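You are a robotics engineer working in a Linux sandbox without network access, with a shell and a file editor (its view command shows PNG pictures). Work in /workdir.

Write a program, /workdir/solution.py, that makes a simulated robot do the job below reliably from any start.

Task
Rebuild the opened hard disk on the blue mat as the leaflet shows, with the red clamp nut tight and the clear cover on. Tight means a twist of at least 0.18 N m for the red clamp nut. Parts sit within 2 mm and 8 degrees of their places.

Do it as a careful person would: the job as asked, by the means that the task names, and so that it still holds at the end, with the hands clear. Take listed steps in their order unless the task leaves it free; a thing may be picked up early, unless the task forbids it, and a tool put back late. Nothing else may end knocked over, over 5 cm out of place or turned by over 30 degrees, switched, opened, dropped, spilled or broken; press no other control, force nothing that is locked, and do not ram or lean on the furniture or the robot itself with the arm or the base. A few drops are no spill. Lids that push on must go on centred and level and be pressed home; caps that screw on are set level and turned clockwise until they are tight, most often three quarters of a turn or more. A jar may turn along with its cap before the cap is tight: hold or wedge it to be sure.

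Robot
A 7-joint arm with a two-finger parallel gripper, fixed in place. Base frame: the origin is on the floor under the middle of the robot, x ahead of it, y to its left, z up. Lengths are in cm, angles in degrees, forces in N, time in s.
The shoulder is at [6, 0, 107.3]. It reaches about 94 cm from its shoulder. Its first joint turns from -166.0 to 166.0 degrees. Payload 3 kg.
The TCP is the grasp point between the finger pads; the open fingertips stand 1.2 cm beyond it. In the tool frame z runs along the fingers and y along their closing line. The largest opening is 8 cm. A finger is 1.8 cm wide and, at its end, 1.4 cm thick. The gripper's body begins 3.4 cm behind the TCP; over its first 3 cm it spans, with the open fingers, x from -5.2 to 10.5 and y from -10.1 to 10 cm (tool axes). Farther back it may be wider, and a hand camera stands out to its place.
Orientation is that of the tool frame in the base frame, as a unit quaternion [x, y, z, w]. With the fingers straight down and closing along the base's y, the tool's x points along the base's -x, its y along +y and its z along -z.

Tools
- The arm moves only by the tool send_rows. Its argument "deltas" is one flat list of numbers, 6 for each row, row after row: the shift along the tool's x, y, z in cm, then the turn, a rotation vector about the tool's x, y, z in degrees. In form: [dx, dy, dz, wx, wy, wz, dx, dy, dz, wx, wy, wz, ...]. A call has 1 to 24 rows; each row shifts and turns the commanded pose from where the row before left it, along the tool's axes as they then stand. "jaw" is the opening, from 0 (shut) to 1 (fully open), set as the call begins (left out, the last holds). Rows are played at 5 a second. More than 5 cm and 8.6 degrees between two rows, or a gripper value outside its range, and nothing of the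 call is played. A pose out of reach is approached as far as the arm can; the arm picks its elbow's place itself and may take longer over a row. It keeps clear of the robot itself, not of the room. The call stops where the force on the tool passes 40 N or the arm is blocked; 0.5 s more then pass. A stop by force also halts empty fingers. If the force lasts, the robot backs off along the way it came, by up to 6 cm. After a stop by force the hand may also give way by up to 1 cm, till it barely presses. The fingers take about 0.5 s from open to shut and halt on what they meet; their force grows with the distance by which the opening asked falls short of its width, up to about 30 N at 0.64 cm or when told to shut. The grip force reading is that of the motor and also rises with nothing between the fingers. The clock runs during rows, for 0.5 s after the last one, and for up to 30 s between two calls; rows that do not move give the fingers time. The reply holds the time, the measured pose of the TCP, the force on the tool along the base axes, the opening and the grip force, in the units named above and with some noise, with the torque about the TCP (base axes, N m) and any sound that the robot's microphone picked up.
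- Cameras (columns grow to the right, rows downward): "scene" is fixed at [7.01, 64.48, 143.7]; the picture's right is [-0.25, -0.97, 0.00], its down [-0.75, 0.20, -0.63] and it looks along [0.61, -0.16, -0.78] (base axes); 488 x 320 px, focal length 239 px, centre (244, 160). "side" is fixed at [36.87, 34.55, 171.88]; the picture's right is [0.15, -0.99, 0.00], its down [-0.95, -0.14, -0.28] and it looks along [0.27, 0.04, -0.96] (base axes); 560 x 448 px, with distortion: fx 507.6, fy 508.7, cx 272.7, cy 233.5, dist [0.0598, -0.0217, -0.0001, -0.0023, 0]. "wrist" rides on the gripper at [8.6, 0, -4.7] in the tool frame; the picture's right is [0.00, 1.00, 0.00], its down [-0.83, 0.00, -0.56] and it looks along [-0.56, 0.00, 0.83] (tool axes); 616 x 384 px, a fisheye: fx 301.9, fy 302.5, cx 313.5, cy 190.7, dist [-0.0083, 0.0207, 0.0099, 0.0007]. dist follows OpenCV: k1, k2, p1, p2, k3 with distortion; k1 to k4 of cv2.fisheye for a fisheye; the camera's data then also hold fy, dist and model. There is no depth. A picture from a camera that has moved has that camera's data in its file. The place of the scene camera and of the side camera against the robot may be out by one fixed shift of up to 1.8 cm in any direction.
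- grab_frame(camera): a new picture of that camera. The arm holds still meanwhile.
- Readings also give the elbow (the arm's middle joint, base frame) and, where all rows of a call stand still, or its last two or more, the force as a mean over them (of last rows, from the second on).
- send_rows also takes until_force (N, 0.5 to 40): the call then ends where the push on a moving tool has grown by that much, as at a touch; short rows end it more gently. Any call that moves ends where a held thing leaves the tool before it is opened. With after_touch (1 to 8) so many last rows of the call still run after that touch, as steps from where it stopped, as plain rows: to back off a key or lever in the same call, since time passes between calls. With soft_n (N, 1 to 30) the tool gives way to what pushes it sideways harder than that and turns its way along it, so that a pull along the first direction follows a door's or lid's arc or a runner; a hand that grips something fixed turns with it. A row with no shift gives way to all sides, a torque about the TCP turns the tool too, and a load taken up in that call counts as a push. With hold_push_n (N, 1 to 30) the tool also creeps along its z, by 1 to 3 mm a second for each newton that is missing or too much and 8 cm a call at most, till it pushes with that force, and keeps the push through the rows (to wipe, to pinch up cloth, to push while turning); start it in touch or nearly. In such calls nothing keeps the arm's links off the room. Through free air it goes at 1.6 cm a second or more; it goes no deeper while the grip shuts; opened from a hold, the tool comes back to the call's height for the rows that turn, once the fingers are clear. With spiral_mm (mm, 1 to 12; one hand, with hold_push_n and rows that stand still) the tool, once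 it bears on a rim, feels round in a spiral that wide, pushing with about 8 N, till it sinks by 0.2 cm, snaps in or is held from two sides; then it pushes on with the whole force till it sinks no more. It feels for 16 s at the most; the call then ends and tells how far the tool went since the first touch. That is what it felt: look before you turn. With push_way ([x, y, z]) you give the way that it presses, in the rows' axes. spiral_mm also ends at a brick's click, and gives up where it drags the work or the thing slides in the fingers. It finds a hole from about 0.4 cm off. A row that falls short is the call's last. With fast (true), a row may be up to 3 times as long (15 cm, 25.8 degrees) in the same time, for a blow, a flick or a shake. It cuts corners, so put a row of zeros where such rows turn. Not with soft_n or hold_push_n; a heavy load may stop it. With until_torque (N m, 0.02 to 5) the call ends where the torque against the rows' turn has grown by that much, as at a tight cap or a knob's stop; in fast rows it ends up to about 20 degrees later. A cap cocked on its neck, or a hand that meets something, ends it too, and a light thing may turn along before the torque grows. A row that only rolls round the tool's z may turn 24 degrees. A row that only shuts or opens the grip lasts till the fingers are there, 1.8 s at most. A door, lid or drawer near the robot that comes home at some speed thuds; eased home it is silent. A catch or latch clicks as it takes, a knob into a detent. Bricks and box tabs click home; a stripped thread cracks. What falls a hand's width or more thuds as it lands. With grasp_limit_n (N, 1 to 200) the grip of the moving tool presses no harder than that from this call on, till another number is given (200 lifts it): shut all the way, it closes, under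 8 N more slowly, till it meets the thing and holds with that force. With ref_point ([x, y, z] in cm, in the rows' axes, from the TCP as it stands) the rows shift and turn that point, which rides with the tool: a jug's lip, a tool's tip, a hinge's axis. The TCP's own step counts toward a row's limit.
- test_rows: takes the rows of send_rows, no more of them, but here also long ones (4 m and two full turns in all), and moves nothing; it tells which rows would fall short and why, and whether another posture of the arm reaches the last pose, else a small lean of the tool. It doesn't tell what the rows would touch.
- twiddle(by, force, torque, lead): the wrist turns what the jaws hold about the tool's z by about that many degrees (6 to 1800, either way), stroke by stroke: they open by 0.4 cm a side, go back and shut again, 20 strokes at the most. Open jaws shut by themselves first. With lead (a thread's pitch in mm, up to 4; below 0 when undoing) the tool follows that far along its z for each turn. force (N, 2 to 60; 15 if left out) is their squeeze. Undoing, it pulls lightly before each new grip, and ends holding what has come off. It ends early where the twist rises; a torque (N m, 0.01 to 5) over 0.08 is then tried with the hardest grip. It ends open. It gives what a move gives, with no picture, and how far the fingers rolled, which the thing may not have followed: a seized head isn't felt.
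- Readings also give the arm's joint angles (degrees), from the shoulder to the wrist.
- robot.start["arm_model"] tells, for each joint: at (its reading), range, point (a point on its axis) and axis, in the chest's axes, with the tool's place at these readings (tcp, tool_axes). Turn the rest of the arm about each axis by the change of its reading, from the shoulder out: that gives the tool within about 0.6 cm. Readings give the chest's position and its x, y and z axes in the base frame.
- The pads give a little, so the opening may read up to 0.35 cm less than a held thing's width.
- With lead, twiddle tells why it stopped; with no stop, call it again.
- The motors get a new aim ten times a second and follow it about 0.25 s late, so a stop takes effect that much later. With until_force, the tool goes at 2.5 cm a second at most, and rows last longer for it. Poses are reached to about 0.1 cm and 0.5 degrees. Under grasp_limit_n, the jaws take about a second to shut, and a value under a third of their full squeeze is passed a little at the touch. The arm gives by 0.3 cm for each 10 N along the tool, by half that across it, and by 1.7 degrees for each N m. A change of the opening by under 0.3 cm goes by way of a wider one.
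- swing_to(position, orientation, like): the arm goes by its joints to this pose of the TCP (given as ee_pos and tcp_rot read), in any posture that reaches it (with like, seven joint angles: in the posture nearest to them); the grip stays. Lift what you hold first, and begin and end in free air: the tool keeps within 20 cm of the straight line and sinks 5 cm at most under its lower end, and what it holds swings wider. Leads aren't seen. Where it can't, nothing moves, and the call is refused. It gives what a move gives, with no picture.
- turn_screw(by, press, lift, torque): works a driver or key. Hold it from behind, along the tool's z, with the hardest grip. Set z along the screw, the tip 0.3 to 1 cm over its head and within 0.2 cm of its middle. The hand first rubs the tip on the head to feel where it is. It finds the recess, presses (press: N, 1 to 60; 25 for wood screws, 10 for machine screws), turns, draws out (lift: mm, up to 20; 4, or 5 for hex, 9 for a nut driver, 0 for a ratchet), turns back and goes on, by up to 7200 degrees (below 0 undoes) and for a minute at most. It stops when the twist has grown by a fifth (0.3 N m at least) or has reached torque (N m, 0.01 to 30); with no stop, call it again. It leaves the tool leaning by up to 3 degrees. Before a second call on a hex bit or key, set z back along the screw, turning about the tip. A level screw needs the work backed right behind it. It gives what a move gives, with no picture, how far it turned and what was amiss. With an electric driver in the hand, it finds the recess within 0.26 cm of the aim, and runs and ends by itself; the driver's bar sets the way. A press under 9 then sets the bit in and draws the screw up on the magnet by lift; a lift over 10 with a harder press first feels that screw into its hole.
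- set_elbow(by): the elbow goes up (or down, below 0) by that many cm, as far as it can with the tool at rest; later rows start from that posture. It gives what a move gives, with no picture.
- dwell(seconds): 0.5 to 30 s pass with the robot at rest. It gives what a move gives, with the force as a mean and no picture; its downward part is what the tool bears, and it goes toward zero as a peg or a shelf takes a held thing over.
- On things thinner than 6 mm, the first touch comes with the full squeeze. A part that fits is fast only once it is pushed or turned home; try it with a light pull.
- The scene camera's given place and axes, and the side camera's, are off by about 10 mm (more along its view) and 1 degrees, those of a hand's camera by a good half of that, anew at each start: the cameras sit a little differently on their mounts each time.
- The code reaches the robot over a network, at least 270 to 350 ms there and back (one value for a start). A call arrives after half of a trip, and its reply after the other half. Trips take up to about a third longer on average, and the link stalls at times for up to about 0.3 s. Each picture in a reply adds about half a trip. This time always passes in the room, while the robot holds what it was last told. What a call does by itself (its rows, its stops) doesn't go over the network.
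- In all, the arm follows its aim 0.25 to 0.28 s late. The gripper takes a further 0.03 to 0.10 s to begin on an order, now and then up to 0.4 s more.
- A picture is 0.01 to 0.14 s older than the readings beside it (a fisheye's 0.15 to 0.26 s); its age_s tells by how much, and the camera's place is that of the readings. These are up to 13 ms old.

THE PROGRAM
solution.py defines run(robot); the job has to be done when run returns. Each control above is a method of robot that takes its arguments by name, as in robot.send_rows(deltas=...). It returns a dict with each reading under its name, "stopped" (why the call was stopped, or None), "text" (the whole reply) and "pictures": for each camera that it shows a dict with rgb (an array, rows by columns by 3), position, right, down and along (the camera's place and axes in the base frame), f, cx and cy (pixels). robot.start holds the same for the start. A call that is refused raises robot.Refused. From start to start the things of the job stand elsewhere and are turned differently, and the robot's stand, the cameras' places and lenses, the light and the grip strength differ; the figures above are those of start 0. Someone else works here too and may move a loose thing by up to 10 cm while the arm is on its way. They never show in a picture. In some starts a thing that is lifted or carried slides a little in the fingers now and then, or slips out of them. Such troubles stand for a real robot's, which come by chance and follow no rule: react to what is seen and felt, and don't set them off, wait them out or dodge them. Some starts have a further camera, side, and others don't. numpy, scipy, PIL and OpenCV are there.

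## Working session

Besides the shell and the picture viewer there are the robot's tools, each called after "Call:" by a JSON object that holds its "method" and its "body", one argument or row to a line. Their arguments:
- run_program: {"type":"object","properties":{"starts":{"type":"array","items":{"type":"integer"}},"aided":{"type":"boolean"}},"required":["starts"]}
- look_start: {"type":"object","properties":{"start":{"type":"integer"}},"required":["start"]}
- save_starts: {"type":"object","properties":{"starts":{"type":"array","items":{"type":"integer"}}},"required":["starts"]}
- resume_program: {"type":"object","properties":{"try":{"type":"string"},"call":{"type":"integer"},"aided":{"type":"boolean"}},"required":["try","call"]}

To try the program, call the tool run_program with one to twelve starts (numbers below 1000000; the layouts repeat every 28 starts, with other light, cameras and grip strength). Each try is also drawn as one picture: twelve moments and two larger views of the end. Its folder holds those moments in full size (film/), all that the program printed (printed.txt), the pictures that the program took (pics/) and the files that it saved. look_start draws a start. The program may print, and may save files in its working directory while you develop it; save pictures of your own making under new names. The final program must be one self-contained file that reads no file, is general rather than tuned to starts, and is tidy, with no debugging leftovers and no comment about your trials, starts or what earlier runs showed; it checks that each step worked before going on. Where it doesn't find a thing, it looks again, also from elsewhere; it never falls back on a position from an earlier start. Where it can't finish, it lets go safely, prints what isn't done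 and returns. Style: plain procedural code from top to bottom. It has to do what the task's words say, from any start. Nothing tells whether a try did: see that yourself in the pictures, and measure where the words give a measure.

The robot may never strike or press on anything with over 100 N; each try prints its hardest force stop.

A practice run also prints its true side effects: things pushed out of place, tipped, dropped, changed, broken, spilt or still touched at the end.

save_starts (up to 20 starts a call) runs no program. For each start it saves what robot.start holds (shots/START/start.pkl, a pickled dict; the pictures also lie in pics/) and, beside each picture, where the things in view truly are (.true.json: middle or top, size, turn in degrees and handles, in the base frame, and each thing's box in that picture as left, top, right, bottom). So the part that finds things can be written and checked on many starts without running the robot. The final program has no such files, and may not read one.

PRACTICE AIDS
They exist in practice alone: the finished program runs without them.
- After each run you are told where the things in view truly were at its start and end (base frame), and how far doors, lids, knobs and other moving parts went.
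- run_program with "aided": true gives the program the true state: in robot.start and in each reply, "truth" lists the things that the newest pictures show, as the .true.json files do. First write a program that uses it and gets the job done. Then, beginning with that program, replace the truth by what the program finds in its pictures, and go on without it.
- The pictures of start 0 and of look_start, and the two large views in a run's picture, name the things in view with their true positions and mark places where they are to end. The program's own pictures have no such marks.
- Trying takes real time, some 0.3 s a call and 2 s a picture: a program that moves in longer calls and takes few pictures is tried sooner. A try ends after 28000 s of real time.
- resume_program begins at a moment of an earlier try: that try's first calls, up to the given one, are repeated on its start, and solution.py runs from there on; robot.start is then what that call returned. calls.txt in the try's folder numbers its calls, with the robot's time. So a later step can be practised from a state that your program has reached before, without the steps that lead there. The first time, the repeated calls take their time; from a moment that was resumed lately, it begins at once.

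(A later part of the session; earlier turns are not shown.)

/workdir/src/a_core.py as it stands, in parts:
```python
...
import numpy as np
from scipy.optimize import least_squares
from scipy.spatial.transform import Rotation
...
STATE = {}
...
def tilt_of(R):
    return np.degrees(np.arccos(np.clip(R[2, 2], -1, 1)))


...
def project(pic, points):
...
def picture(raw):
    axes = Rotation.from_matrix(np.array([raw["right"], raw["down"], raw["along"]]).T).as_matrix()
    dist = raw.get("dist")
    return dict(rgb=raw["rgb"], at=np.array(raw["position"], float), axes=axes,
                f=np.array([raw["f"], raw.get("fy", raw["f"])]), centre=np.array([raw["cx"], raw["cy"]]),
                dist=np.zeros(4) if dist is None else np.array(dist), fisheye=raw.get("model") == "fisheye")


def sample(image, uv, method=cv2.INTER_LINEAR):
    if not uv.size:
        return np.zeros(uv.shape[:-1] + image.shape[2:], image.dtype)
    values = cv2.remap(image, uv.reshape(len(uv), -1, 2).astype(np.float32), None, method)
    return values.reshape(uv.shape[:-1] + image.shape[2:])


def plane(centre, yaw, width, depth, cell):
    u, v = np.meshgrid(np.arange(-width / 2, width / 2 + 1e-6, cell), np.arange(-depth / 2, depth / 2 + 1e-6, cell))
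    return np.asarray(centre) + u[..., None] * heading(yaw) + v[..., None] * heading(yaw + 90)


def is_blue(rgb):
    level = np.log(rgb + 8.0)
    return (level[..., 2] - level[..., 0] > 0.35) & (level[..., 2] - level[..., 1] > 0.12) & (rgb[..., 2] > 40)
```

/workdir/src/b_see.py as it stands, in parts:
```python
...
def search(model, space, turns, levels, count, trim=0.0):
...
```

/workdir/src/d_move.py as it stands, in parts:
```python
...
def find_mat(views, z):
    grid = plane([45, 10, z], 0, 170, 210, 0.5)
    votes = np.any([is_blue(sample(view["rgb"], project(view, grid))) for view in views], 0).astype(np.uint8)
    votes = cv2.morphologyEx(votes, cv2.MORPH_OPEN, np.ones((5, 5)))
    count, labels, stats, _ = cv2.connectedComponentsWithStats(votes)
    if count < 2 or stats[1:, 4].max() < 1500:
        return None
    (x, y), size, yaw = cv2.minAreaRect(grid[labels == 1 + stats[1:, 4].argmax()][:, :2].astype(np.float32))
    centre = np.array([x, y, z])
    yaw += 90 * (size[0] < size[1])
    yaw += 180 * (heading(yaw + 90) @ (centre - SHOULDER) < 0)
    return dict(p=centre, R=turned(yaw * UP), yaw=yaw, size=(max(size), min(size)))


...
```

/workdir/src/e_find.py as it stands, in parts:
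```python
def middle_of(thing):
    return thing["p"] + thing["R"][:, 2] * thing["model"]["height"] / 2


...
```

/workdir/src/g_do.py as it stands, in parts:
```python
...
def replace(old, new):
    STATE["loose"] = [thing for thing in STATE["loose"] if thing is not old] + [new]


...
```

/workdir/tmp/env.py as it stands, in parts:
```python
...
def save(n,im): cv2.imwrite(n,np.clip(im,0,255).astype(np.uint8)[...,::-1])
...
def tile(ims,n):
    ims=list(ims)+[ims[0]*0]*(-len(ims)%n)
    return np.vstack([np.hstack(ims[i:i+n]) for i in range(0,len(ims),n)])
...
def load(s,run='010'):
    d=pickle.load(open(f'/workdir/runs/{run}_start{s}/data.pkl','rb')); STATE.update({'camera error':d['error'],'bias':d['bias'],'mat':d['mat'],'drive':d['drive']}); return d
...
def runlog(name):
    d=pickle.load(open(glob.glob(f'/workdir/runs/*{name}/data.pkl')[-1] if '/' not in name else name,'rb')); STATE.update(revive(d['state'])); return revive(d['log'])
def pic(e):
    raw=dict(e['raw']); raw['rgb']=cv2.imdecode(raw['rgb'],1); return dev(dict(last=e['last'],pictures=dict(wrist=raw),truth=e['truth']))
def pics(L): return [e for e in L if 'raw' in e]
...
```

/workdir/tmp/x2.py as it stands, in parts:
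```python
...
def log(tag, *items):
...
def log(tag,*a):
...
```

Call:
{"method": "run_program", "body": {
  "starts": [173,175,176,178,179,180,183,184],
  "aided": true
}}

```text
start 173: the program ran to its end; ended at 726 s after 341 calls; force stops 0; side effects: none; picture: runs/019_start173/film.png
truly, at the start (base frame, cm): platter middle [46.8, 58.4, 77.3], turned -43.0 degrees; spacer ring middle [52.7, 50.4, 77.2], turned -31.0 degrees; platter middle [40.3, 51.5, 77.3], turned -43.0 degrees; spacer ring middle [49.7, 45.3, 77.2], turned -31.0 degrees; platter middle [33.8, 44.6, 77.3], turned -43.0 degrees; orange head ramp middle [55.4, 33.0, 75.9], turned -55.0 degrees; silver magnet yoke middle [62.7, 22.5, 77.1], turned -54.0 degrees; head stack middle [66.7, 5.7, 75.9], turned -91.0 degrees; blue magnet yoke middle [65.2, 19.1, 76.9], turned -54.0 degrees; white air filter middle [51.0, 32.8, 76.0], turned 148.0 degrees; clear service cover middle [77.5, 28.5, 77.3], turned 43.0 degrees; red clamp nut middle [46.7, 40.3, 77.4], turned -31.0 degrees; purple cache battery middle [23.0, 56.9, 77.3], turned -57.0 degrees; black fan middle [17.3, 62.6, 78.2], turned -35.0 degrees; platter board middle [40.3, 51.5, 76.4], turned -43.0 degrees; orange boot stick middle [30.6, 66.1, 78.2], turned -45.0 degrees
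truly, at the end (base frame, cm): platter middle [59.3, 39.9, 77.8], turned -46.0 degrees; spacer ring middle [59.3, 39.9, 77.6], turned -39.0 degrees; platter middle [59.3, 40.0, 77.3], turned -51.0 degrees; spacer ring middle [59.3, 40.0, 77.0], turned -38.0 degrees; platter middle [59.3, 40.0, 76.8], turned -50.0 degrees; orange head ramp middle [57.4, 36.4, 77.0], turned -17.0 degrees; silver magnet yoke middle [64.0, 34.4, 76.8], turned -17.0 degrees; head stack middle [61.2, 35.2, 77.3], turned -18.0 degrees; blue magnet yoke middle [64.0, 34.3, 77.4], turned -17.0 degrees; white air filter middle [66.5, 37.2, 77.1], turned 136.0 degrees; clear service cover middle [61.1, 37.8, 79.0], turned -45.0 degrees; red clamp nut middle [59.3, 40.0, 78.3], turned -82.0 degrees; ring board middle [49.7, 45.3, 76.2], turned -31.0 degrees; parts board middle [66.2, 17.7, 76.4], turned -54.0 degrees; platter board middle [40.3, 51.5, 76.4], turned -43.0 degrees; leaflet middle [84.1, 61.4, 88.3], turned -47.0 degrees
All parts are fitted, the nut is tight and the cover is on.
real 1219 clock 725.7

start 175: the program ran to its end; ended at 772 s after 358 calls; force stops 0; side effects: none; picture: runs/019_start175/film.png
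truly, at the start (base frame, cm): platter middle [6.6, 78.9, 77.3], turned 3.0 degrees; spacer ring middle [17.2, 69.9, 77.2], turned 16.0 degrees; platter middle [7.1, 69.5, 77.3], turned 3.0 degrees; spacer ring middle [18.8, 64.2, 77.2], turned 16.0 degrees; platter middle [7.7, 60.0, 77.3], turned 3.0 degrees; orange head ramp middle [36.1, 59.9, 75.9], turned 63.0 degrees; silver magnet yoke middle [46.7, 56.9, 77.1], turned 3.0 degrees; head stack middle [59.3, 55.3, 76.5], turned -125.0 degrees; blue magnet yoke middle [50.9, 57.1, 76.9], turned 3.0 degrees; white air filter middle [29.4, 61.7, 76.0], turned 41.0 degrees; clear service cover middle [52.7, 71.2, 77.3], turned -174.0 degrees; red clamp nut middle [20.4, 58.6, 77.4], turned 16.0 degrees; black fan middle [-17.0, 56.5, 78.2], turned 10.0 degrees; purple cache battery middle [-9.0, 56.5, 77.3], turned -12.0 degrees; orange boot stick middle [-10.1, 68.4, 78.2], turned 0.0 degrees; thumb nut middle [-32.5, 55.0, 76.2], turned 0.0 degrees
truly, at the end (base frame, cm): platter middle [28.7, 70.2, 77.8], turned -142.0 degrees; spacer ring middle [28.7, 70.2, 77.6], turned -115.0 degrees; platter middle [28.7, 70.2, 77.3], turned 7.0 degrees; spacer ring middle [28.7, 70.2, 77.0], turned 14.0 degrees; platter middle [28.7, 70.2, 76.8], turned 10.0 degrees; orange head ramp middle [29.9, 66.3, 77.0], turned 28.0 degrees; silver magnet yoke middle [36.0, 69.6, 76.8], turned 28.0 degrees; head stack middle [33.4, 68.2, 77.3], turned 27.0 degrees; blue magnet yoke middle [36.0, 69.6, 77.4], turned -152.0 degrees; white air filter middle [35.7, 73.3, 77.1], turned 0.0 degrees; clear service cover middle [31.6, 70.0, 79.0], turned -180.0 degrees; red clamp nut middle [28.7, 70.2, 78.3], turned -29.0 degrees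; ring board middle [18.8, 64.2, 76.2], turned 16.0 degrees; leaflet middle [29.0, 100.0, 88.3], turned -2.0 degrees; platter board middle [7.1, 69.5, 76.4], turned 3.0 degrees; parts board middle [52.5, 57.2, 76.4], turned 3.0 degrees
All parts are fitted, the nut is tight and the cover is on.
real 1354 clock 771.9

start 176: the program ran to its end; ended at 1348 s after 621 calls; force stops 0; side effects: none; picture: runs/019_start176/film.png
truly, at the start (base frame, cm): platter middle [37.6, 64.1, 77.3], turned -43.0 degrees; spacer ring middle [37.1, 50.8, 77.2], turned -45.0 degrees; platter middle [31.1, 57.2, 77.3], turned -43.0 degrees; spacer ring middle [32.9, 46.6, 77.2], turned -45.0 degrees; platter middle [24.6, 50.2, 77.3], turned -43.0 degrees; orange head ramp middle [57.2, 48.2, 75.9], turned 58.0 degrees; silver magnet yoke middle [51.7, 18.8, 77.1], turned -46.0 degrees; head stack middle [51.8, 40.1, 77.0], turned 107.0 degrees; blue magnet yoke middle [54.6, 15.8, 76.9], turned -46.0 degrees; white air filter middle [42.9, 19.6, 76.0], turned -131.0 degrees; clear service cover middle [65.4, 32.5, 77.3], turned -124.0 degrees; red clamp nut middle [28.8, 42.5, 77.4], turned -45.0 degrees; purple cache battery middle [12.4, 60.5, 77.3], turned -57.0 degrees; black fan middle [6.7, 66.1, 78.2], turned -35.0 degrees; orange boot stick middle [20.0, 69.7, 78.2], turned -45.0 degrees; ring board middle [32.9, 46.6, 76.2], turned -45.0 degrees
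truly, at the end (base frame, cm): platter middle [48.7, 43.5, 77.8], turned -31.0 degrees; spacer ring middle [48.7, 43.5, 77.6], turned -56.0 degrees; platter middle [48.7, 43.5, 77.3], turned -58.0 degrees; spacer ring middle [48.7, 43.5, 77.0], turned -74.0 degrees; platter middle [48.7, 43.5, 76.8], turned -57.0 degrees; orange head ramp middle [46.8, 40.0, 77.0], turned -17.0 degrees; silver magnet yoke middle [44.2, 32.5, 75.7], turned -151.0 degrees; head stack middle [36.4, 34.1, 75.9], turned 92.0 degrees; blue magnet yoke middle [54.8, 15.5, 76.9], turned -45.0 degrees; white air filter middle [42.9, 19.6, 76.0], turned -131.0 degrees; clear service cover middle [65.4, 32.5, 77.3], turned -124.0 degrees; red clamp nut middle [48.7, 43.5, 78.3], turned -131.0 degrees; ring board middle [32.9, 46.6, 76.2], turned -45.0 degrees; parts board middle [55.7, 14.6, 76.4], turned -46.0 degrees; platter board middle [31.1, 57.2, 76.4], turned -43.0 degrees; leaflet middle [65.0, 70.5, 88.3], turned -43.0 degrees
Not fitted: silver yoke, head stack, blue yoke, white filter, clear cover
real 2043 clock 1347.8

start 178: the program ran to its end; ended at 761 s after 362 calls; force stops 0; side effects: none; picture: runs/019_start178/film.png
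truly, at the start (base frame, cm): platter middle [89.3, 18.2, 77.3], turned -87.0 degrees; spacer ring middle [82.8, 8.3, 77.2], turned -87.0 degrees; platter middle [79.8, 17.7, 77.3], turned -87.0 degrees; spacer ring middle [77.0, 8.0, 77.2], turned -87.0 degrees; platter middle [70.3, 17.2, 77.3], turned -87.0 degrees; orange head ramp middle [60.2, -2.9, 75.9], turned -73.0 degrees; silver magnet yoke middle [73.0, -21.2, 77.1], turned -99.0 degrees; head stack middle [59.0, -21.5, 75.9], turned -149.0 degrees; blue magnet yoke middle [72.3, -25.3, 76.9], turned -99.0 degrees; white air filter middle [67.6, -5.2, 76.0], turned -14.0 degrees; clear service cover middle [86.2, -27.1, 77.3], turned -105.0 degrees; red clamp nut middle [71.1, 7.7, 77.4], turned -87.0 degrees; parts board middle [72.0, -26.9, 76.4], turned -99.0 degrees
truly, at the end (base frame, cm): platter middle [80.2, -3.7, 77.8], turned -99.0 degrees; spacer ring middle [80.2, -3.6, 77.6], turned -178.0 degrees; platter middle [80.2, -3.7, 77.3], turned -96.0 degrees; spacer ring middle [80.2, -3.6, 77.0], turned -92.0 degrees; platter middle [80.2, -3.7, 76.8], turned -95.0 degrees; orange head ramp middle [76.3, -4.8, 77.0], turned -62.0 degrees; silver magnet yoke middle [79.6, -10.9, 76.8], turned -62.0 degrees; head stack middle [78.2, -8.4, 77.3], turned -63.0 degrees; blue magnet yoke middle [79.6, -10.9, 77.4], turned -62.0 degrees; white air filter middle [83.3, -10.7, 77.1], turned -90.0 degrees; clear service cover middle [80.0, -6.4, 79.0], turned -90.0 degrees; red clamp nut middle [80.2, -3.7, 78.3], turned -132.0 degrees; ring board middle [77.0, 8.0, 76.2], turned -87.0 degrees; platter board middle [79.8, 17.7, 76.4], turned -87.0 degrees; parts board middle [72.0, -26.9, 76.4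], turned -99.0 degrees; leaflet middle [110.5, -12.1, 88.3], turned -98.0 degrees
All parts are fitted, the nut is tight and the cover is on.
real 1314 clock 761.0

start 179: the program ran to its end; ended at 357 s after 122 calls; force stops 0; side effects: none; picture: runs/019_start179/film.png
truly, at the start (base frame, cm): platter middle [44.5, 62.9, 77.3], turned -45.0 degrees; spacer ring middle [55.8, 57.6, 77.2], turned -44.0 degrees; platter middle [37.8, 56.2, 77.3], turned -45.0 degrees; spacer ring middle [51.7, 53.4, 77.2], turned -44.0 degrees; platter middle [31.1, 49.5, 77.3], turned -45.0 degrees; orange head ramp middle [30.7, 40.0, 75.9], turned -141.0 degrees; silver magnet yoke middle [57.1, 25.2, 77.1], turned -49.0 degrees; head stack middle [58.8, 12.1, 76.0], turned -162.0 degrees; blue magnet yoke middle [59.8, 22.1, 76.9], turned -49.0 degrees; white air filter middle [59.2, 52.4, 76.0], turned 99.0 degrees; clear service cover middle [81.2, 25.1, 77.3], turned -117.0 degrees; red clamp nut middle [47.6, 49.2, 77.4], turned -44.0 degrees; purple cache battery middle [19.4, 60.5, 77.3], turned -57.0 degrees; platter board middle [37.8, 56.2, 76.4], turned -45.0 degrees; orange boot stick middle [27.1, 69.6, 78.2], turned -45.0 degrees; black fan middle [13.8, 66.1, 78.2], turned -35.0 degrees
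truly, at the end (base frame, cm): platter middle [44.5, 62.9, 77.3], turned -45.0 degrees; spacer ring middle [55.8, 57.6, 77.2], turned -44.0 degrees; platter middle [37.8, 56.2, 77.3], turned -45.0 degrees; spacer ring middle [51.7, 53.4, 77.2], turned -44.0 degrees; platter middle [31.1, 49.5, 77.3], turned -45.0 degrees; orange head ramp middle [53.9, 40.0, 77.0], turned -17.0 degrees; silver magnet yoke middle [57.1, 25.2, 77.1], turned -49.0 degrees; head stack middle [58.8, 12.1, 76.0], turned -162.0 degrees; blue magnet yoke middle [59.8, 22.1, 76.9], turned -49.0 degrees; white air filter middle [59.2, 52.4, 76.0], turned 99.0 degrees; clear service cover middle [81.2, 25.1, 77.3], turned -117.0 degrees; red clamp nut middle [47.6, 49.2, 77.4], turned -44.0 degrees; ring board middle [51.7, 53.4, 76.2], turned -44.0 degrees; platter board middle [37.8, 56.2, 76.4], turned -45.0 degrees; parts board middle [60.9, 20.9, 76.4], turned -49.0 degrees; leaflet middle [82.9, 59.1, 88.3], turned -53.0 degrees
Not fitted: platter, spacer ring, platter, spacer ring, platter, red clamp nut, silver yoke, head stack, blue yoke, white filter, clear cover
real 958 clock 356.6

start 180: the program ran to its end; ended at 879 s after 434 calls; force stops 0; side effects: none; picture: runs/019_start180/film.png
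truly, at the start (base frame, cm): platter middle [29.8, 69.1, 77.3], turned -46.0 degrees; spacer ring middle [34.2, 61.1, 77.2], turned -45.0 degrees; platter middle [23.0, 62.5, 77.3], turned -46.0 degrees; spacer ring middle [30.1, 56.9, 77.2], turned -45.0 degrees; platter middle [16.2, 55.9, 77.3], turned -46.0 degrees; orange head ramp middle [31.7, 44.2, 75.9], turned -36.0 degrees; silver magnet yoke middle [45.7, 28.5, 77.1], turned -45.0 degrees; head stack middle [41.9, 23.5, 75.9], turned 136.0 degrees; blue magnet yoke middle [48.7, 25.5, 76.9], turned -45.0 degrees; white air filter middle [69.1, 39.9, 76.0], turned -84.0 degrees; clear service cover middle [59.6, 36.7, 77.3], turned 132.0 degrees; red clamp nut middle [25.9, 52.8, 77.4], turned -45.0 degrees; ring board middle [30.1, 56.9, 76.2], turned -45.0 degrees; platter board middle [23.0, 62.5, 76.4], turned -46.0 degrees; parts board middle [49.9, 24.4, 76.4], turned -45.0 degrees
truly, at the end (base frame, cm): platter middle [41.7, 50.5, 77.8], turned -61.0 degrees; spacer ring middle [41.7, 50.6, 77.6], turned -66.0 degrees; platter middle [41.6, 50.5, 77.3], turned -68.0 degrees; spacer ring middle [41.7, 50.6, 77.0], turned -61.0 degrees; platter middle [41.7, 50.5, 76.8], turned -75.0 degrees; orange head ramp middle [39.7, 47.0, 77.0], turned -17.0 degrees; silver magnet yoke middle [46.3, 45.0, 76.8], turned -17.0 degrees; head stack middle [43.6, 45.8, 77.3], turned -17.0 degrees; blue magnet yoke middle [46.3, 45.0, 77.4], turned -17.0 degrees; white air filter middle [48.8, 47.8, 77.1], turned -45.0 degrees; clear service cover middle [43.5, 48.5, 79.0], turned 135.0 degrees; red clamp nut middle [41.6, 50.6, 78.3], turned -79.0 degrees; ring board middle [30.0, 56.9, 76.2], turned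 -45.0 degrees; parts board middle [49.9, 24.4, 76.4], turned -45.0 degrees; platter board middle [23.0, 62.5, 76.4], turned -46.0 degrees; leaflet middle [72.6, 63.0, 88.3], turned -45.0 degrees
All parts are fitted, the nut is tight and the cover is on.
real 1505 clock 878.5

start 183: the program ran to its end; ended at 923 s after 430 calls; force stops 0; side effects: none; picture: runs/019_start183/film.png
truly, at the start (base frame, cm): platter middle [47.1, 50.2, 77.3], turned -45.0 degrees; spacer ring middle [49.9, 37.7, 77.2], turned -40.0 degrees; platter middle [40.3, 43.6, 77.3], turned -45.0 degrees; spacer ring middle [46.0, 33.2, 77.2], turned -40.0 degrees; platter middle [33.5, 36.9, 77.3], turned -45.0 degrees; orange head ramp middle [52.9, 17.8, 75.9], turned 177.0 degrees; silver magnet yoke middle [62.4, 12.9, 77.1], turned -49.0 degrees; head stack middle [71.3, 22.1, 75.9], turned -134.0 degrees; blue magnet yoke middle [65.2, 9.7, 76.9], turned -49.0 degrees; white air filter middle [67.5, 36.2, 76.0], turned 17.0 degrees; clear service cover middle [83.1, 16.2, 77.3], turned -138.0 degrees; red clamp nut middle [42.2, 28.7, 77.4], turned -40.0 degrees; ring board middle [46.0, 33.2, 76.2], turned -40.0 degrees; platter board middle [40.3, 43.6, 76.4], turned -45.0 degrees; purple cache battery middle [23.0, 49.9, 77.3], turned -57.0 degrees; orange boot stick middle [30.6, 59.0, 78.2], turned -45.0 degrees
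truly, at the end (base frame, cm): platter middle [59.3, 32.9, 77.8], turned 109.0 degrees; spacer ring middle [59.3, 32.9, 77.6], turned 108.0 degrees; platter middle [59.4, 32.9, 77.3], turned -33.0 degrees; spacer ring middle [59.3, 32.9, 77.0], turned -50.0 degrees; platter middle [59.3, 32.9, 76.8], turned -47.0 degrees; orange head ramp middle [57.4, 29.3, 77.0], turned -17.0 degrees; silver magnet yoke middle [64.0, 27.3, 76.8], turned -17.0 degrees; head stack middle [61.3, 28.2, 77.3], turned -17.0 degrees; blue magnet yoke middle [64.0, 27.3, 77.4], turned 163.0 degrees; white air filter middle [66.5, 30.2, 77.1], turned -45.0 degrees; clear service cover middle [61.2, 30.7, 79.0], turned -45.0 degrees; red clamp nut middle [59.3, 32.9, 78.3], turned -119.0 degrees; ring board middle [46.0, 33.2, 76.2], turned -40.0 degrees; leaflet middle [84.4, 46.8, 88.3], turned -44.0 degrees; parts board middle [66.2, 8.5, 76.4], turned -49.0 degrees; platter board middle [40.3, 43.6, 76.4], turned -45.0 degrees
All parts are fitted, the nut is tight and the cover is on.
real 1678 clock 922.4

start 184: the program ran to its end; ended at 845 s after 396 calls; force stops 0; side effects: none; picture: runs/019_start184/film.png
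truly, at the start (base frame, cm): platter middle [48.1, 59.4, 77.3], turned -45.0 degrees; spacer ring middle [53.4, 47.6, 77.2], turned -45.0 degrees; platter middle [41.4, 52.7, 77.3], turned -45.0 degrees; spacer ring middle [49.2, 43.4, 77.2], turned -45.0 degrees; platter middle [34.6, 46.0, 77.3], turned -45.0 degrees; orange head ramp middle [26.8, 44.0, 75.9], turned -71.0 degrees; silver magnet yoke middle [63.6, 17.1, 77.1], turned -44.0 degrees; head stack middle [57.1, 22.2, 75.9], turned -150.0 degrees; blue magnet yoke middle [66.6, 14.2, 76.9], turned -44.0 degrees; white air filter middle [79.0, 37.4, 76.0], turned -122.0 degrees; clear service cover middle [79.7, 24.5, 77.3], turned 137.0 degrees; red clamp nut middle [45.0, 39.3, 77.4], turned -45.0 degrees; platter board middle [41.4, 52.7, 76.4], turned -45.0 degrees; ring board middle [49.2, 43.4, 76.2], turned -45.0 degrees; purple cache battery middle [23.0, 56.9, 77.3], turned -57.0 degrees; orange boot stick middle [30.6, 66.1, 78.2], turned -45.0 degrees
truly, at the end (base frame, cm): platter middle [59.3, 39.9, 77.8], turned 99.0 degrees; spacer ring middle [59.4, 39.9, 77.6], turned 91.0 degrees; platter middle [59.3, 39.9, 77.3], turned -52.0 degrees; spacer ring middle [59.3, 40.0, 77.0], turned -56.0 degrees; platter middle [59.3, 40.0, 76.8], turned -54.0 degrees; orange head ramp middle [57.4, 36.4, 77.0], turned -17.0 degrees; silver magnet yoke middle [64.0, 34.4, 76.8], turned -17.0 degrees; head stack middle [61.3, 35.2, 77.3], turned -16.0 degrees; blue magnet yoke middle [64.0, 34.4, 77.4], turned -17.0 degrees; white air filter middle [66.4, 37.2, 77.1], turned -45.0 degrees; clear service cover middle [61.2, 37.9, 79.0], turned 135.0 degrees; red clamp nut middle [59.3, 40.0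, 78.3], turned -150.0 degrees; ring board middle [49.2, 43.4, 76.2], turned -45.0 degrees; platter board middle [41.4, 52.7, 76.4], turned -45.0 degrees; parts board middle [67.8, 13.1, 76.4], turned -44.0 degrees; leaflet middle [86.9, 57.5, 88.3], turned -41.0 degrees
All parts are fitted, the nut is tight and the cover is on.
real 1417 clock 844.6
```

```bash
cd /workdir; cat > tmp/lg.sh <<'E'
#!/usr/bin/env python3
import sys,re
W=int(sys.argv[2]) if len(sys.argv)>2 else 170
for l in open(f'/workdir/runs/{sys.argv[1]}/log.txt'):
    l=l.rstrip()
    if re.search(r': (hover q 0\.[4-9]|inspected q 0\.[5-9].\*(0\.[7-9]|1)\S* d \[-?0\.[01]. -?0\.[01]. -?0\.[01].\]|seated q 0\.[4-9].\*(0\.[6-9]|1)\S* d \[-?0\.0. -?0\.0. -?0\.0.\] r \[-?[012] -?[012] -?[0-3]\]|gripped|lowered \[-?0\.[01]. -?0\.[01]. -?0\.[01].\]|plan .* fit |twiddle .*900|found 12)',l): continue
    m=re.search(r'carried still (\S+) slid (\S+) .*TRUE \[(\S+) (\S+) (\S+)\] tilt (\S+)',l)
    if m and float(m[2])<float(m[1])+0.12 and abs(float(m[3]))<0.2 and float(m[5])<0.05 and abs(float(m[6]))<3: continue
    l=re.sub(r' gap .*','',re.sub(r' F \[.*','',l)).replace('send_rows stopped in','')
    print(re.sub('fingers rolled.*torque asked for','TIGHT',l)[:W])
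E
chmod +x tmp/lg.sh; for s in 173 175 178 179 180 183 184; do echo "== $s"; tmp/lg.sh 019_start$s; done
```

```text
== 173
   #46  row 5: FORCE at [57.57, 36.4, 78.8]
114 #46 p19 orange r: lowered [0.05 0.03 0.25]
   #198  row 7: FORCE at [59.32, 39.95, 79.58]
492 #209 p69 red clam: twiddle [0.02 0.00 -0.22] TIGHT
499 #214 p71 red clam: seated q 0.79*1.00 d [-0.00 -0.02 -0.25] r [-0 0 0]
   #334  row 7: FORCE at [61.12, 37.85, 81.07]
== 175
526 #223 p69 red clam: twiddle [-0.02 0.02 -0.25] TIGHT
533 #228 p71 red clam: seated q 0.85*1.00 d [0.01 -0.00 -0.30] r [0 -0 0]
737 #337 p107 clear co: hover q 0.26*0.98 d [0.03 0.06 0.00] r [0 -0 0]
   #351  row 8: FORCE at [31.39, 69.91, 80.95]
== 178
218 #97 p35 spacer r: carried still 0.34 slid 0.87 n 37 [0.00 0.00 -0.14] TRUE [-0.12 -0.04 0.09] tilt -0
521 #224 p69 red clam: twiddle [0.00 -0.04 -0.13] TIGHT
528 #229 p71 red clam: seated q 0.86*1.00 d [0.02 0.01 -0.27] r [0 -0 -0]
   #355  row 6: FORCE at [79.85, -6.45, 80.97]
== 179
60 #29 p13 None: found 8
145 #59 p24 platter: inspected q 0.23*1.00 TRUE [-26.6 23.8 1.0] z 77.3 tilt 0/0 d [0.60 -0.30 0.74] r [0 0 -0]
178 #77 p33 platter: searched 6
244 #96 p42 platter: searched 6
310 #115 p51 platter: searched 7
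353 #121 p54 platter: inspected q 0.20*1.00 TRUE [-18.1 12.6 -0.9] z 77.3 tilt 0/0 d [0.05 0.07 -0.04] r [0 0 -0]
== 180
   #42  row 8: the held thing left the tool at [39.72, 47.1, 79.77]
110 #42 p18 orange r: short [-0.06 0.10 -0.12] [28.3, 34.4, 25.0, 119.0, -27.0, 32.1, -90.6]
110 #42 p18 orange r: lost 
120 #48 p21 orange r: inspected q 0.88*1.00 d [0.20 0.22 -0.49] r [-0 0 8]
252 #119 p40 spacer r: lowered [-0.04 0.01 0.24]
   #170  row 11: FORCE at [41.7, 50.59, 79.06]
342 #170 p56 spacer r: lowered [0.04 0.01 0.36]
345 #172 p56 spacer r: lowered [0.01 0.04 0.39]
355 #178 p58 spacer r: seated q 0.84*0.99 TRUE [-0.1 0.0 0.2] z 78.3 tilt 16/15 d [0.01 0.02 0.70] r [15 -2 -0]
362 #181 p59 spacer r: inspected q 0.84*0.99 TRUE [-0.1 0.0 0.2] z 78.3 tilt 16/16 d [0.01 0.00 0.68] r [16 -3 0]
   #225  row 10: FORCE at [41.67, 50.54, 78.69]
588 #266 p80 red clam: twiddle [-0.00 -0.04 -0.22] TIGHT
596 #271 p82 red clam: seated q 0.80*1.00 d [0.00 -0.03 -0.23] r [0 -0 0]
625 #288 p88 silver y: carried still 0.46 slid 0.76 n 79 [-0.01 -0.00 -0.42] TRUE [-0.21 -0.01 0.29] tilt 4
   #320  row 16: FORCE at [44.44, 45.58, 79.19]
682 #320 p96 head sta: lowered [0.05 -0.01 0.62]
691 #326 p98 head sta: seated q 0.31*0.66 TRUE [0.0 -0.0 0.9] z 78.0 tilt 6/8 d [-0.01 -0.04 -0.04] r [-8 -1 -1]
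695 #328 p99 head sta: inspected q 0.65*0.97 TRUE [-0.1 -0.0 0.1] z 78.0 tilt 6/5 d [-0.04 -0.01 0.64] r [0 5 -7]
   #367  row 7: FORCE at [46.42, 45.01, 79.07]
759 #367 p110 blue yok: lowered [0.04 0.03 0.36]
   #425  row 6: FORCE at [43.5, 48.43, 81.1]
869 #431 p128 clear co: seated q 0.48*1.00 TRUE [-0.1 0.2 0.0] z 79.0 tilt 0/4 d [0.12 -0.19 0.09] r [4 2 1]
873 #433 p129 clear co: inspected q 0.41*0.98 d [-0.01 0.04 0.05] r [-0 0 0]
== 183
99 #34 p16 orange r: inspected q 0.00*0.00 TRUE [0.1 10.7 0.2] z 75.9 tilt 0/0 d [0.01 -1.76 -0.18] r [-0 0 -18]
133 #52 p25 orange r: searched 12
   #147  row 11: FORCE at [59.33, 32.96, 78.95]
337 #147 p55 platter: lowered [-0.02 0.09 0.80]
   #153  row 7: FORCE at [59.33, 32.94, 78.92]
345 #153 p55 platter: lowered [-0.02 0.07 0.77]
   #159  row 6: FORCE at [59.31, 32.83, 78.9]
352 #159 p55 platter: lowered [-0.04 -0.04 0.75]
   #165  row 5: FORCE at [59.33, 33.03, 79.1]
359 #165 p55 platter: lowered [-0.02 0.16 0.95]
   #171  row 7: FORCE at [59.36, 32.82, 78.88]
367 #171 p55 platter: lowered [0.01 -0.05 0.73]
   #177  row 5: FORCE at [59.32, 33.1, 79.15]
374 #177 p55 platter: lowered [-0.03 0.23 1.00]
383 #183 p57 platter: seated q 0.34*1.00 d [0.05 0.00 -0.42] r [0 -0 -0]
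387 #185 p58 platter: inspected q 0.76*1.00 TRUE [-0.1 -0.1 0.0] z 78.2 tilt 23/23 d [-0.02 0.02 0.93] r [22 -5 0]
666 #288 p87 red clam: twiddle [0.02 0.00 -0.30] TIGHT
673 #293 p89 red clam: seated q 0.83*1.00 d [-0.00 -0.00 -0.34] r [-0 -0 0]
   #423  row 8: FORCE at [61.2, 30.68, 80.98]
== 184
535 #224 p69 red clam: twiddle [0.00 -0.03 -0.26] TIGHT
543 #229 p71 red clam: seated q 0.82*1.00 d [0.01 0.01 -0.33] r [-0 -0 0]
   #246  row 8: FORCE at [63.9, 34.49, 79.24]
579 #246 p77 silver y: lowered [0.01 0.07 1.14]
   #252  row 8: FORCE at [64.0, 34.5, 79.32]
587 #252 p77 silver y: lowered [0.11 0.08 1.22]
   #257  row 7: FORCE at [64.07, 34.39, 79.33]
594 #257 p77 silver y: lowered [0.18 -0.03 1.23]
   #283  row 5: the held thing left the tool at [56.35, 21.69, 78.06]
641 #283 p84 head sta: missed 
654 #291 p87 head sta: inspected q 0.79*0.97 d [-0.13 -0.23 -0.03] r [0 -0 1]
   #333  row 9: FORCE at [64.06, 34.29, 79.14]
734 #333 p98 blue yok: lowered [0.05 -0.10 0.47]
   #389  row 5: FORCE at [61.17, 37.9, 80.87]
842 #395 p116 clear co: seated q 0.39*0.81 d [-0.03 0.04 0.01] r [0 0 -0]
```

```bash
cd /workdir; tmp/lg.sh 019_start176
```

```text
96 #34 p16 orange r: plan head  MOVE 0.1(0.0 0.1 0.0) w1.6 L0.00 lean 3/0 tilt 0
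174 #80 p28 orange r: lowered [0.07 0.09 0.20]
247 #113 p38 platter: seated q 0.35*1.00 TRUE [-0.2 -0.1 0.7] z 77.4 tilt 15/0 d [-0.05 0.11 -0.00] r [0 0 -0]
613 #264 p78 red clam: twiddle [-0.03 -0.01 -0.19] TIGHT
621 #269 p80 red clam: seated q 0.81*0.93 d [0.01 0.00 -0.34] r [0 -0 0]
   #283  row 7: the held thing left the tool at [52.64, 29.09, 81.39]
652 #283 p85 silver y: short [-0.60 -8.87 0.84] [13.8, 26.3, 17.1, 127.7, -37.5, 26.8, -87.1]
652 #283 p85 silver y: lost 
662 #289 p88 silver y: inspected q 0.38*1.00 TRUE [2.9 -3.7 1.1] z 76.3 tilt 0/180 d [0.64 -1.42 0.05] r [-180 -0 -0]
690 #302 p94 silver y: short [0.09 -0.57 0.20] [17.0, 41.9, 11.5, 76.4, -12.1, 74.1, -13.8]
699 #308 p97 silver y: searched 12
740 #314 p100 silver y: inspected q 0.71*0.59 d [-0.03 -0.01 -0.03] r [0 -0 -0]
772 #331 p108 silver y: short [-0.40 0.47 0.01] [3.2, 12.9, 36.4, 125.7, -10.2, 56.4, 1.0]
774 #333 p109 silver y: searched 12
815 #339 p112 silver y: inspected q 0.73*0.62 d [0.01 -0.00 -0.02] r [0 -0 0]
815 #339 p112 silver y: plan silve MOVE 1.4(1.2 0.2 0.0) w4.6 L0.00 lean 0/0 tilt 0
856 #364 p118 silver y: plan silve MOVE 1.2(1.2 0.0 0.0) w4.6 L0.00 lean 0/0 tilt 0
899 #390 p124 silver y: plan silve MOVE 1.2(1.2 0.0 0.0) w4.6 L0.00 lean 0/0 tilt 0
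   #405  row 3: FORCE at [45.16, 28.25, 76.76]
939 #413 p130 silver y: plan silve MOVE 1.2(1.2 0.0 0.0) w4.6 L0.00 lean 0/0 tilt 0
   #421  row 5: the held thing left the tool at [45.13, 28.31, 77.97]
957 #421 p132 silver y: missed 
971 #429 p135 silver y: plan silve MOVE 4.1(1.2 2.8 0.1) w4.6 L0.00 lean 0/0 tilt 0
1015 #455 p141 silver y: plan silve MOVE 1.4(1.2 0.1 0.1) w4.6 L0.00 lean 0/0 tilt 0
1051 #476 p147 silver y: plan silve MOVE 1.4(1.2 0.1 0.1) w4.6 L0.00 lean 0/0 tilt 0
   #486  row 4: the held thing left the tool at [66.19, 18.4, 77.78]
   #487  row 8: FORCE at [66.18, 18.4, 77.42]
1073 #487 p150 silver y: lowered [0.08 0.01 0.52]
1085 #495 p153 silver y: inspected q 0.26*0.60 TRUE [-0.6 -0.6 -0.3] z 75.7 tilt 0/25 d [1.35 -0.65 0.45] r [17 18 11]
1120 #513 p162 silver y: searched 12
1144 #519 p165 silver y: plan silve MOVE 4.1(2.0 1.9 0.3) w4.6 L0.00 lean 4/5 tilt 0
1187 #541 p171 silver y: plan silve MOVE 1.4(1.2 0.1 0.1) w4.6 L0.00 lean 0/0 tilt 0
1224 #564 p177 silver y: plan silve MOVE 1.4(1.2 0.1 0.1) w4.6 L0.00 lean 0/0 tilt 0
   #573  row 5: the held thing left the tool at [66.38, 18.52, 78.05]
1242 #573 p179 silver y: short [0.29 0.10 -0.10] [-5.6, 42.8, 23.2, 106.2, -26.5, 36.5, -57.8]
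1242 #573 p179 silver y: lost 
1251 #579 p182 silver y: inspected q 0.36*0.68 TRUE [-0.7 -0.3 -0.5] z 75.7 tilt 0/27 d [1.41 -0.52 0.17] r [12 24 17]
1286 #597 p191 silver y: searched 12
1314 #603 p194 silver y: plan silve MOVE 5.7(3.0 2.6 0.1) w2.0 L0.00 lean 0/0 tilt 0
```

```bash
cd /workdir; cat > tmp/t40.py <<'E'
exec(open('/workdir/tmp/env.py').read())
L=runlog('019_start179'); P=pics(L); V=[pic(p) for p in P[:14]]
print(STATE['camera error'],STATE['mat'],STATE['drive']['p'],STATE['drive']['support'],STATE['gain'])
for e in L:
    if e.get('tag')=='found':
        for t in e['loose']: print(t['model']['name'],middle_of(t),'%.2f*%.2f'%(t['support'],t['colour']),tilt_of(t['R']))
save('tmp/a.png',tile([cv2.resize(v['rgb'],None,fx=0.8,fy=0.8) for v in V[:6]],2))
E
python3 tmp/t40.py
```

```text
[-0.48  0.08  0.78  0.03  0.24  0.57] {'p': array([62.5 , 30.75, 75.12]), 'R': array([[ 0.71,  0.71,  0.  ],
       [-0.71,  0.71,  0.  ],
       [ 0.  ,  0.  ,  1.  ]]), 'yaw': np.float64(315.0), 'size': [44.90127944946289, 39.24441909790039]} [57.53 41.33 75.12] 0.8673340324790783 [0.73 0.72 0.75]
orange ramp [30.59 39.93 75.93] 0.94*0.95 8.537736462515939e-07
platter [57.44 26.37 75.59] 0.36*1.00 1.7075472925031877e-06
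spacer ring [82.31  3.84 76.46] 0.35*0.97 59.153174124365826
silver yoke [56.96 25.19 77.02] 0.85*0.78 1.4787793334710982e-06
head stack [57.95 11.77 75.85] 0.91*0.81 4.622675080881922
blue yoke [59.74 22.04 76.75] 0.91*1.00 2.091309789151873e-06
white filter [59.14 52.38 75.93] 0.76*0.98 2.2588727439225506e-06
clear cover [81.12 25.02 77.22] 0.46*1.00 1.9090959104164224e-06
```

View /workdir/tmp/a.png

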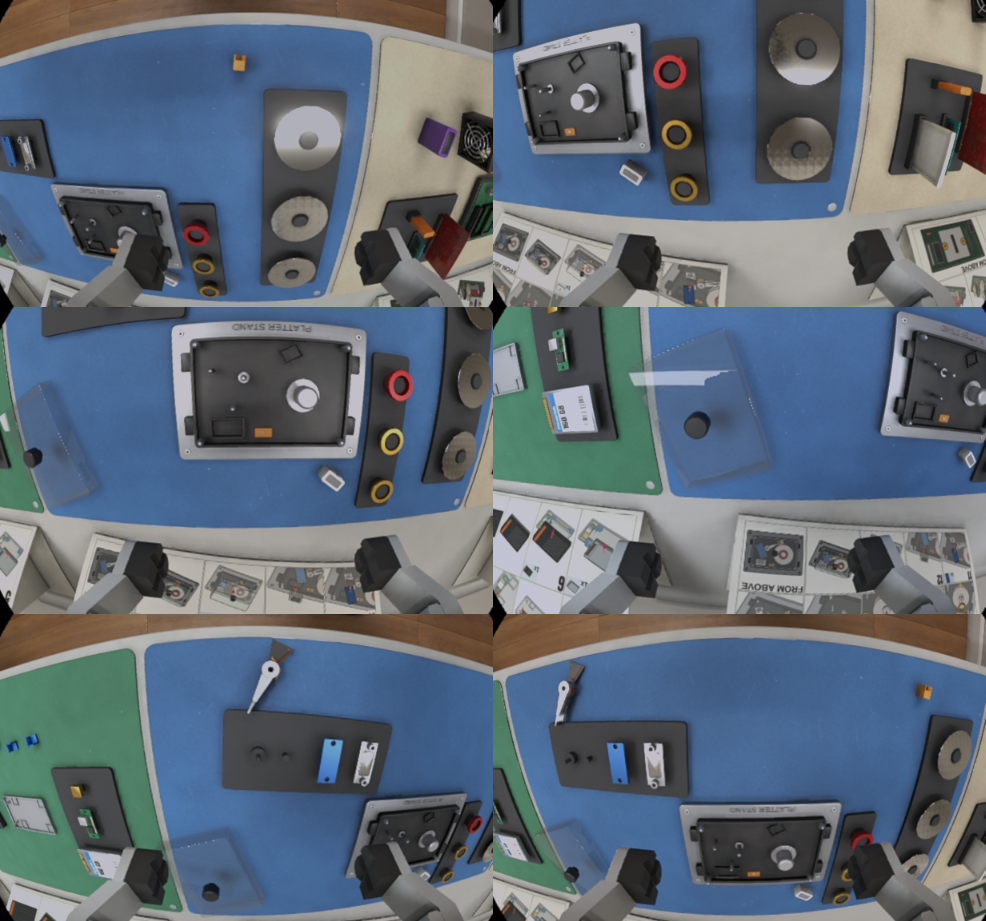

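```bash
cd /workdir; cat > tmp/t41.py <<'E'
exec(open('/workdir/tmp/env.py').read())
L=runlog('019_start179'); P=pics(L); V=[pic(p) for p in P[:14]]
grid = plane([45, 10, 75.12], 0, 170, 210, 0.5)
votes = np.any([is_blue(sample(view["rgb"], project(view, grid))) for view in V[:6]], 0).astype(np.uint8)
v2 = cv2.morphologyEx(votes, cv2.MORPH_OPEN, np.ones((5, 5)))
print(find_mat(V[:6],75.12))
cv2.imwrite('tmp/a.png',cv2.resize(np.hstack([votes[180:380,100:300],v2[180:380,100:300]])*255,None,fx=2,fy=2,interpolation=0))
E
python3 tmp/t41.py
```

```text
{'p': array([62.5 , 30.75, 75.12]), 'R': array([[ 0.71,  0.71,  0.  ],
       [-0.71,  0.71,  0.  ],
       [ 0.  ,  0.  ,  1.  ]]), 'yaw': np.float64(315.0), 'size': (44.90127944946289, 39.24441909790039)}
```

View /workdir/tmp/a.png

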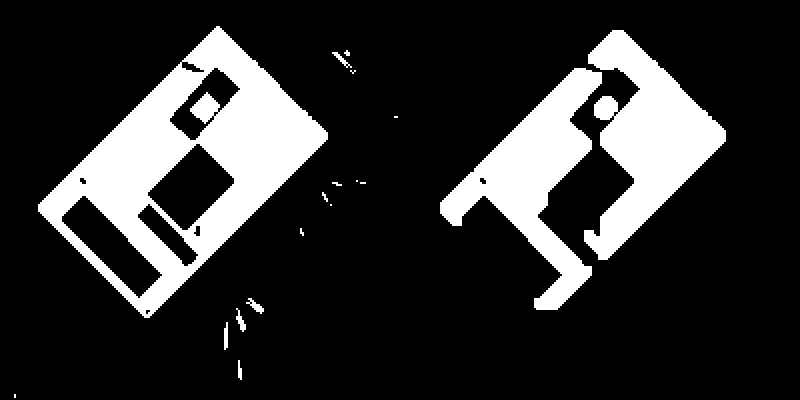

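```bash
cd /workdir; python3 - <<'E'
s=open('src/d_move.py').read()
s=s.replace('''    votes = np.any([is_blue(sample(view["rgb"], project(view, grid))) for view in views], 0).astype(np.uint8)
    votes = cv2.morphologyEx(votes, cv2.MORPH_OPEN, np.ones((5, 5)))
''','''    votes = np.any([is_blue(sample(view["rgb"], project(view, grid))) for view in views], 0).astype(np.uint8)
    votes = binary_fill_holes(cv2.morphologyEx(votes, cv2.MORPH_CLOSE, np.ones((5, 5))))
    votes = cv2.morphologyEx(votes.astype(np.uint8), cv2.MORPH_OPEN, np.ones((9, 9)))
''')
open('src/d_move.py','w').write(s)
s=open('src/a_core.py').read()
s=s.replace("from scipy.optimize","from scipy.ndimage import binary_fill_holes\nfrom scipy.optimize")
open('src/a_core.py','w').write(s)
E
cat > tmp/t41.py <<'E'
exec(open('/workdir/tmp/env.py').read())
for f in sorted(glob.glob('shots/*/start.pkl'),key=lambda f:int(f.split('/')[1])):
    st=pickle.load(open(f,'rb')); m=find_mat([picture(r) for r in st['pictures'].values()],75.2)
    print(f.split('/')[1],len(st['pictures']),m and (m['p'][:2],round(m['yaw']),np.array(m['size'])))
for f in sorted(glob.glob('runs/01[6-9]*/data.pkl')):
    try: L=runlog(f)
    except Exception as e: continue
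    V=[pic(p) for p in pics(L)[:6]]; m=find_mat(V,STATE['mat']['p'][2]); print(f[5:17],m['p'],round(m['yaw']),np.array(m['size']),np.array(STATE['mat']['size']))
E
python3 tmp/t41.py
```

```text
0 3 (array([60.33, 41.95]), 316, array([68.49, 43.21]))
1 3 (array([56.63, 37.87]), 315, array([65.41, 41.72]))
2 3 (array([59.38, 31.37]), 315, array([66.47, 44.9 ]))
3 3 (array([52.38, 42.13]), 315, array([66.11, 41.72]))
4 3 (array([55.4 , 39.88]), 314, array([69.71, 43.21]))
5 3 (array([61.13, 40.12]), 315, array([70.71, 50.56]))
6 3 (array([55.63, 32.62]), 315, array([66.47, 43.49]))
7 3 (array([31.  , 65.75]), 360, array([66. , 40.5]))
8 3 (array([48.83, 37.16]), 315, array([66.94, 42.14]))
9 3 (array([43.25, 56.75]), 360, array([67.5, 41.5]))
10 3 (array([77.91, -7.35]), 271, array([65.68, 43.55]))
11 3 (array([53.87, 39.36]), 314, array([69.71, 43.48]))
12 3 (array([41.13, 44.87]), 315, array([67.53, 41.01]))
13 3 (array([54.63, 37.87]), 315, array([67.53, 40.31]))
14 3 (array([63.63, 39.87]), 315, array([68.24, 45.25]))
15 3 (array([58.13, 27.62]), 315, array([66.47, 40.66]))
16 3 (array([60.25, 35.25]), 315, array([66.47, 44.55]))
17 3 (array([52.75, 35.75]), 315, array([67.88, 43.84]))
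18 3 (array([59.12, 41.37]), 315, array([66.82, 41.01]))
19 3 (array([55.67, 32.01]), 314, array([68.04, 42.45]))
20 3 (array([63.5 , 37.75]), 315, array([66.39, 41.11]))
21 3 (array([41.88, 44.12]), 315, array([65.41, 42.43]))
22 3 (array([56.75, 49.5 ]), 315, array([72.48, 48.44]))
23 3 (array([67.  , 34.75]), 315, array([65.41, 42.78]))
24 3 (array([57.25, 28.5 ]), 315, array([66.11, 40.66]))
25 3 (array([66.28, 37.63]), 316, array([67.37, 43.89]))
26 3 (array([67.25, 27.75]), 315, array([66.47, 42.43]))
27 3 (array([64. , 37.5]), 315, array([70.71, 40.31]))
016_start113 [55.5  37.75 75.17] 315 [64.7  39.24] [64.7  39.24]
016_start114 [55.63 30.87 75.12] 315 [64.7 39.6] [64.7 39.6]
017_start118 [55.63 30.87 75.14] 315 [64.7 39.6] [64.7 39.6]
017_start93/ [42.5 56.  75.1] 360 [64. 39.] [64. 39.]
017_start98/ [62.75 38.   75.15] 315 [64.7  39.24] [64.7  39.24]
018_start145 [59.13 34.12 75.13] 315 [65.05 39.24] [65.05 39.24]
018_start147 [32.75 66.   75.12] 360 [64.5 39. ] [64.5 39. ]
018_start150 [76.   -7.5  75.13] 270 [64. 39.] [64. 39.]
019_start173 [59.12 34.38 75.13] 315 [64.7 39.6] [64.7 39.6]
019_start175 [32.75 66.   75.13] 360 [64.5 39. ] [64.5 39. ]
019_start176 [48.63 37.88 75.11] 315 [64.7 39.6] [64.7 39.6]
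019_start178 [76.   -7.75 75.1 ] 270 [64.5 39. ] [64. 39.]
019_start179 [55.5  37.75 75.12] 315 [64.7  39.24] [44.9  39.24]
019_start180 [41.63 44.88 75.08] 315 [64.7 39.6] [64.35 39.6 ]
019_start183 [59.12 27.38 75.15] 315 [64.7 39.6] [64.7 39.6]
019_start184 [59.13 34.38 75.22] 315 [64.7 39.6] [64.7 39.6]
```

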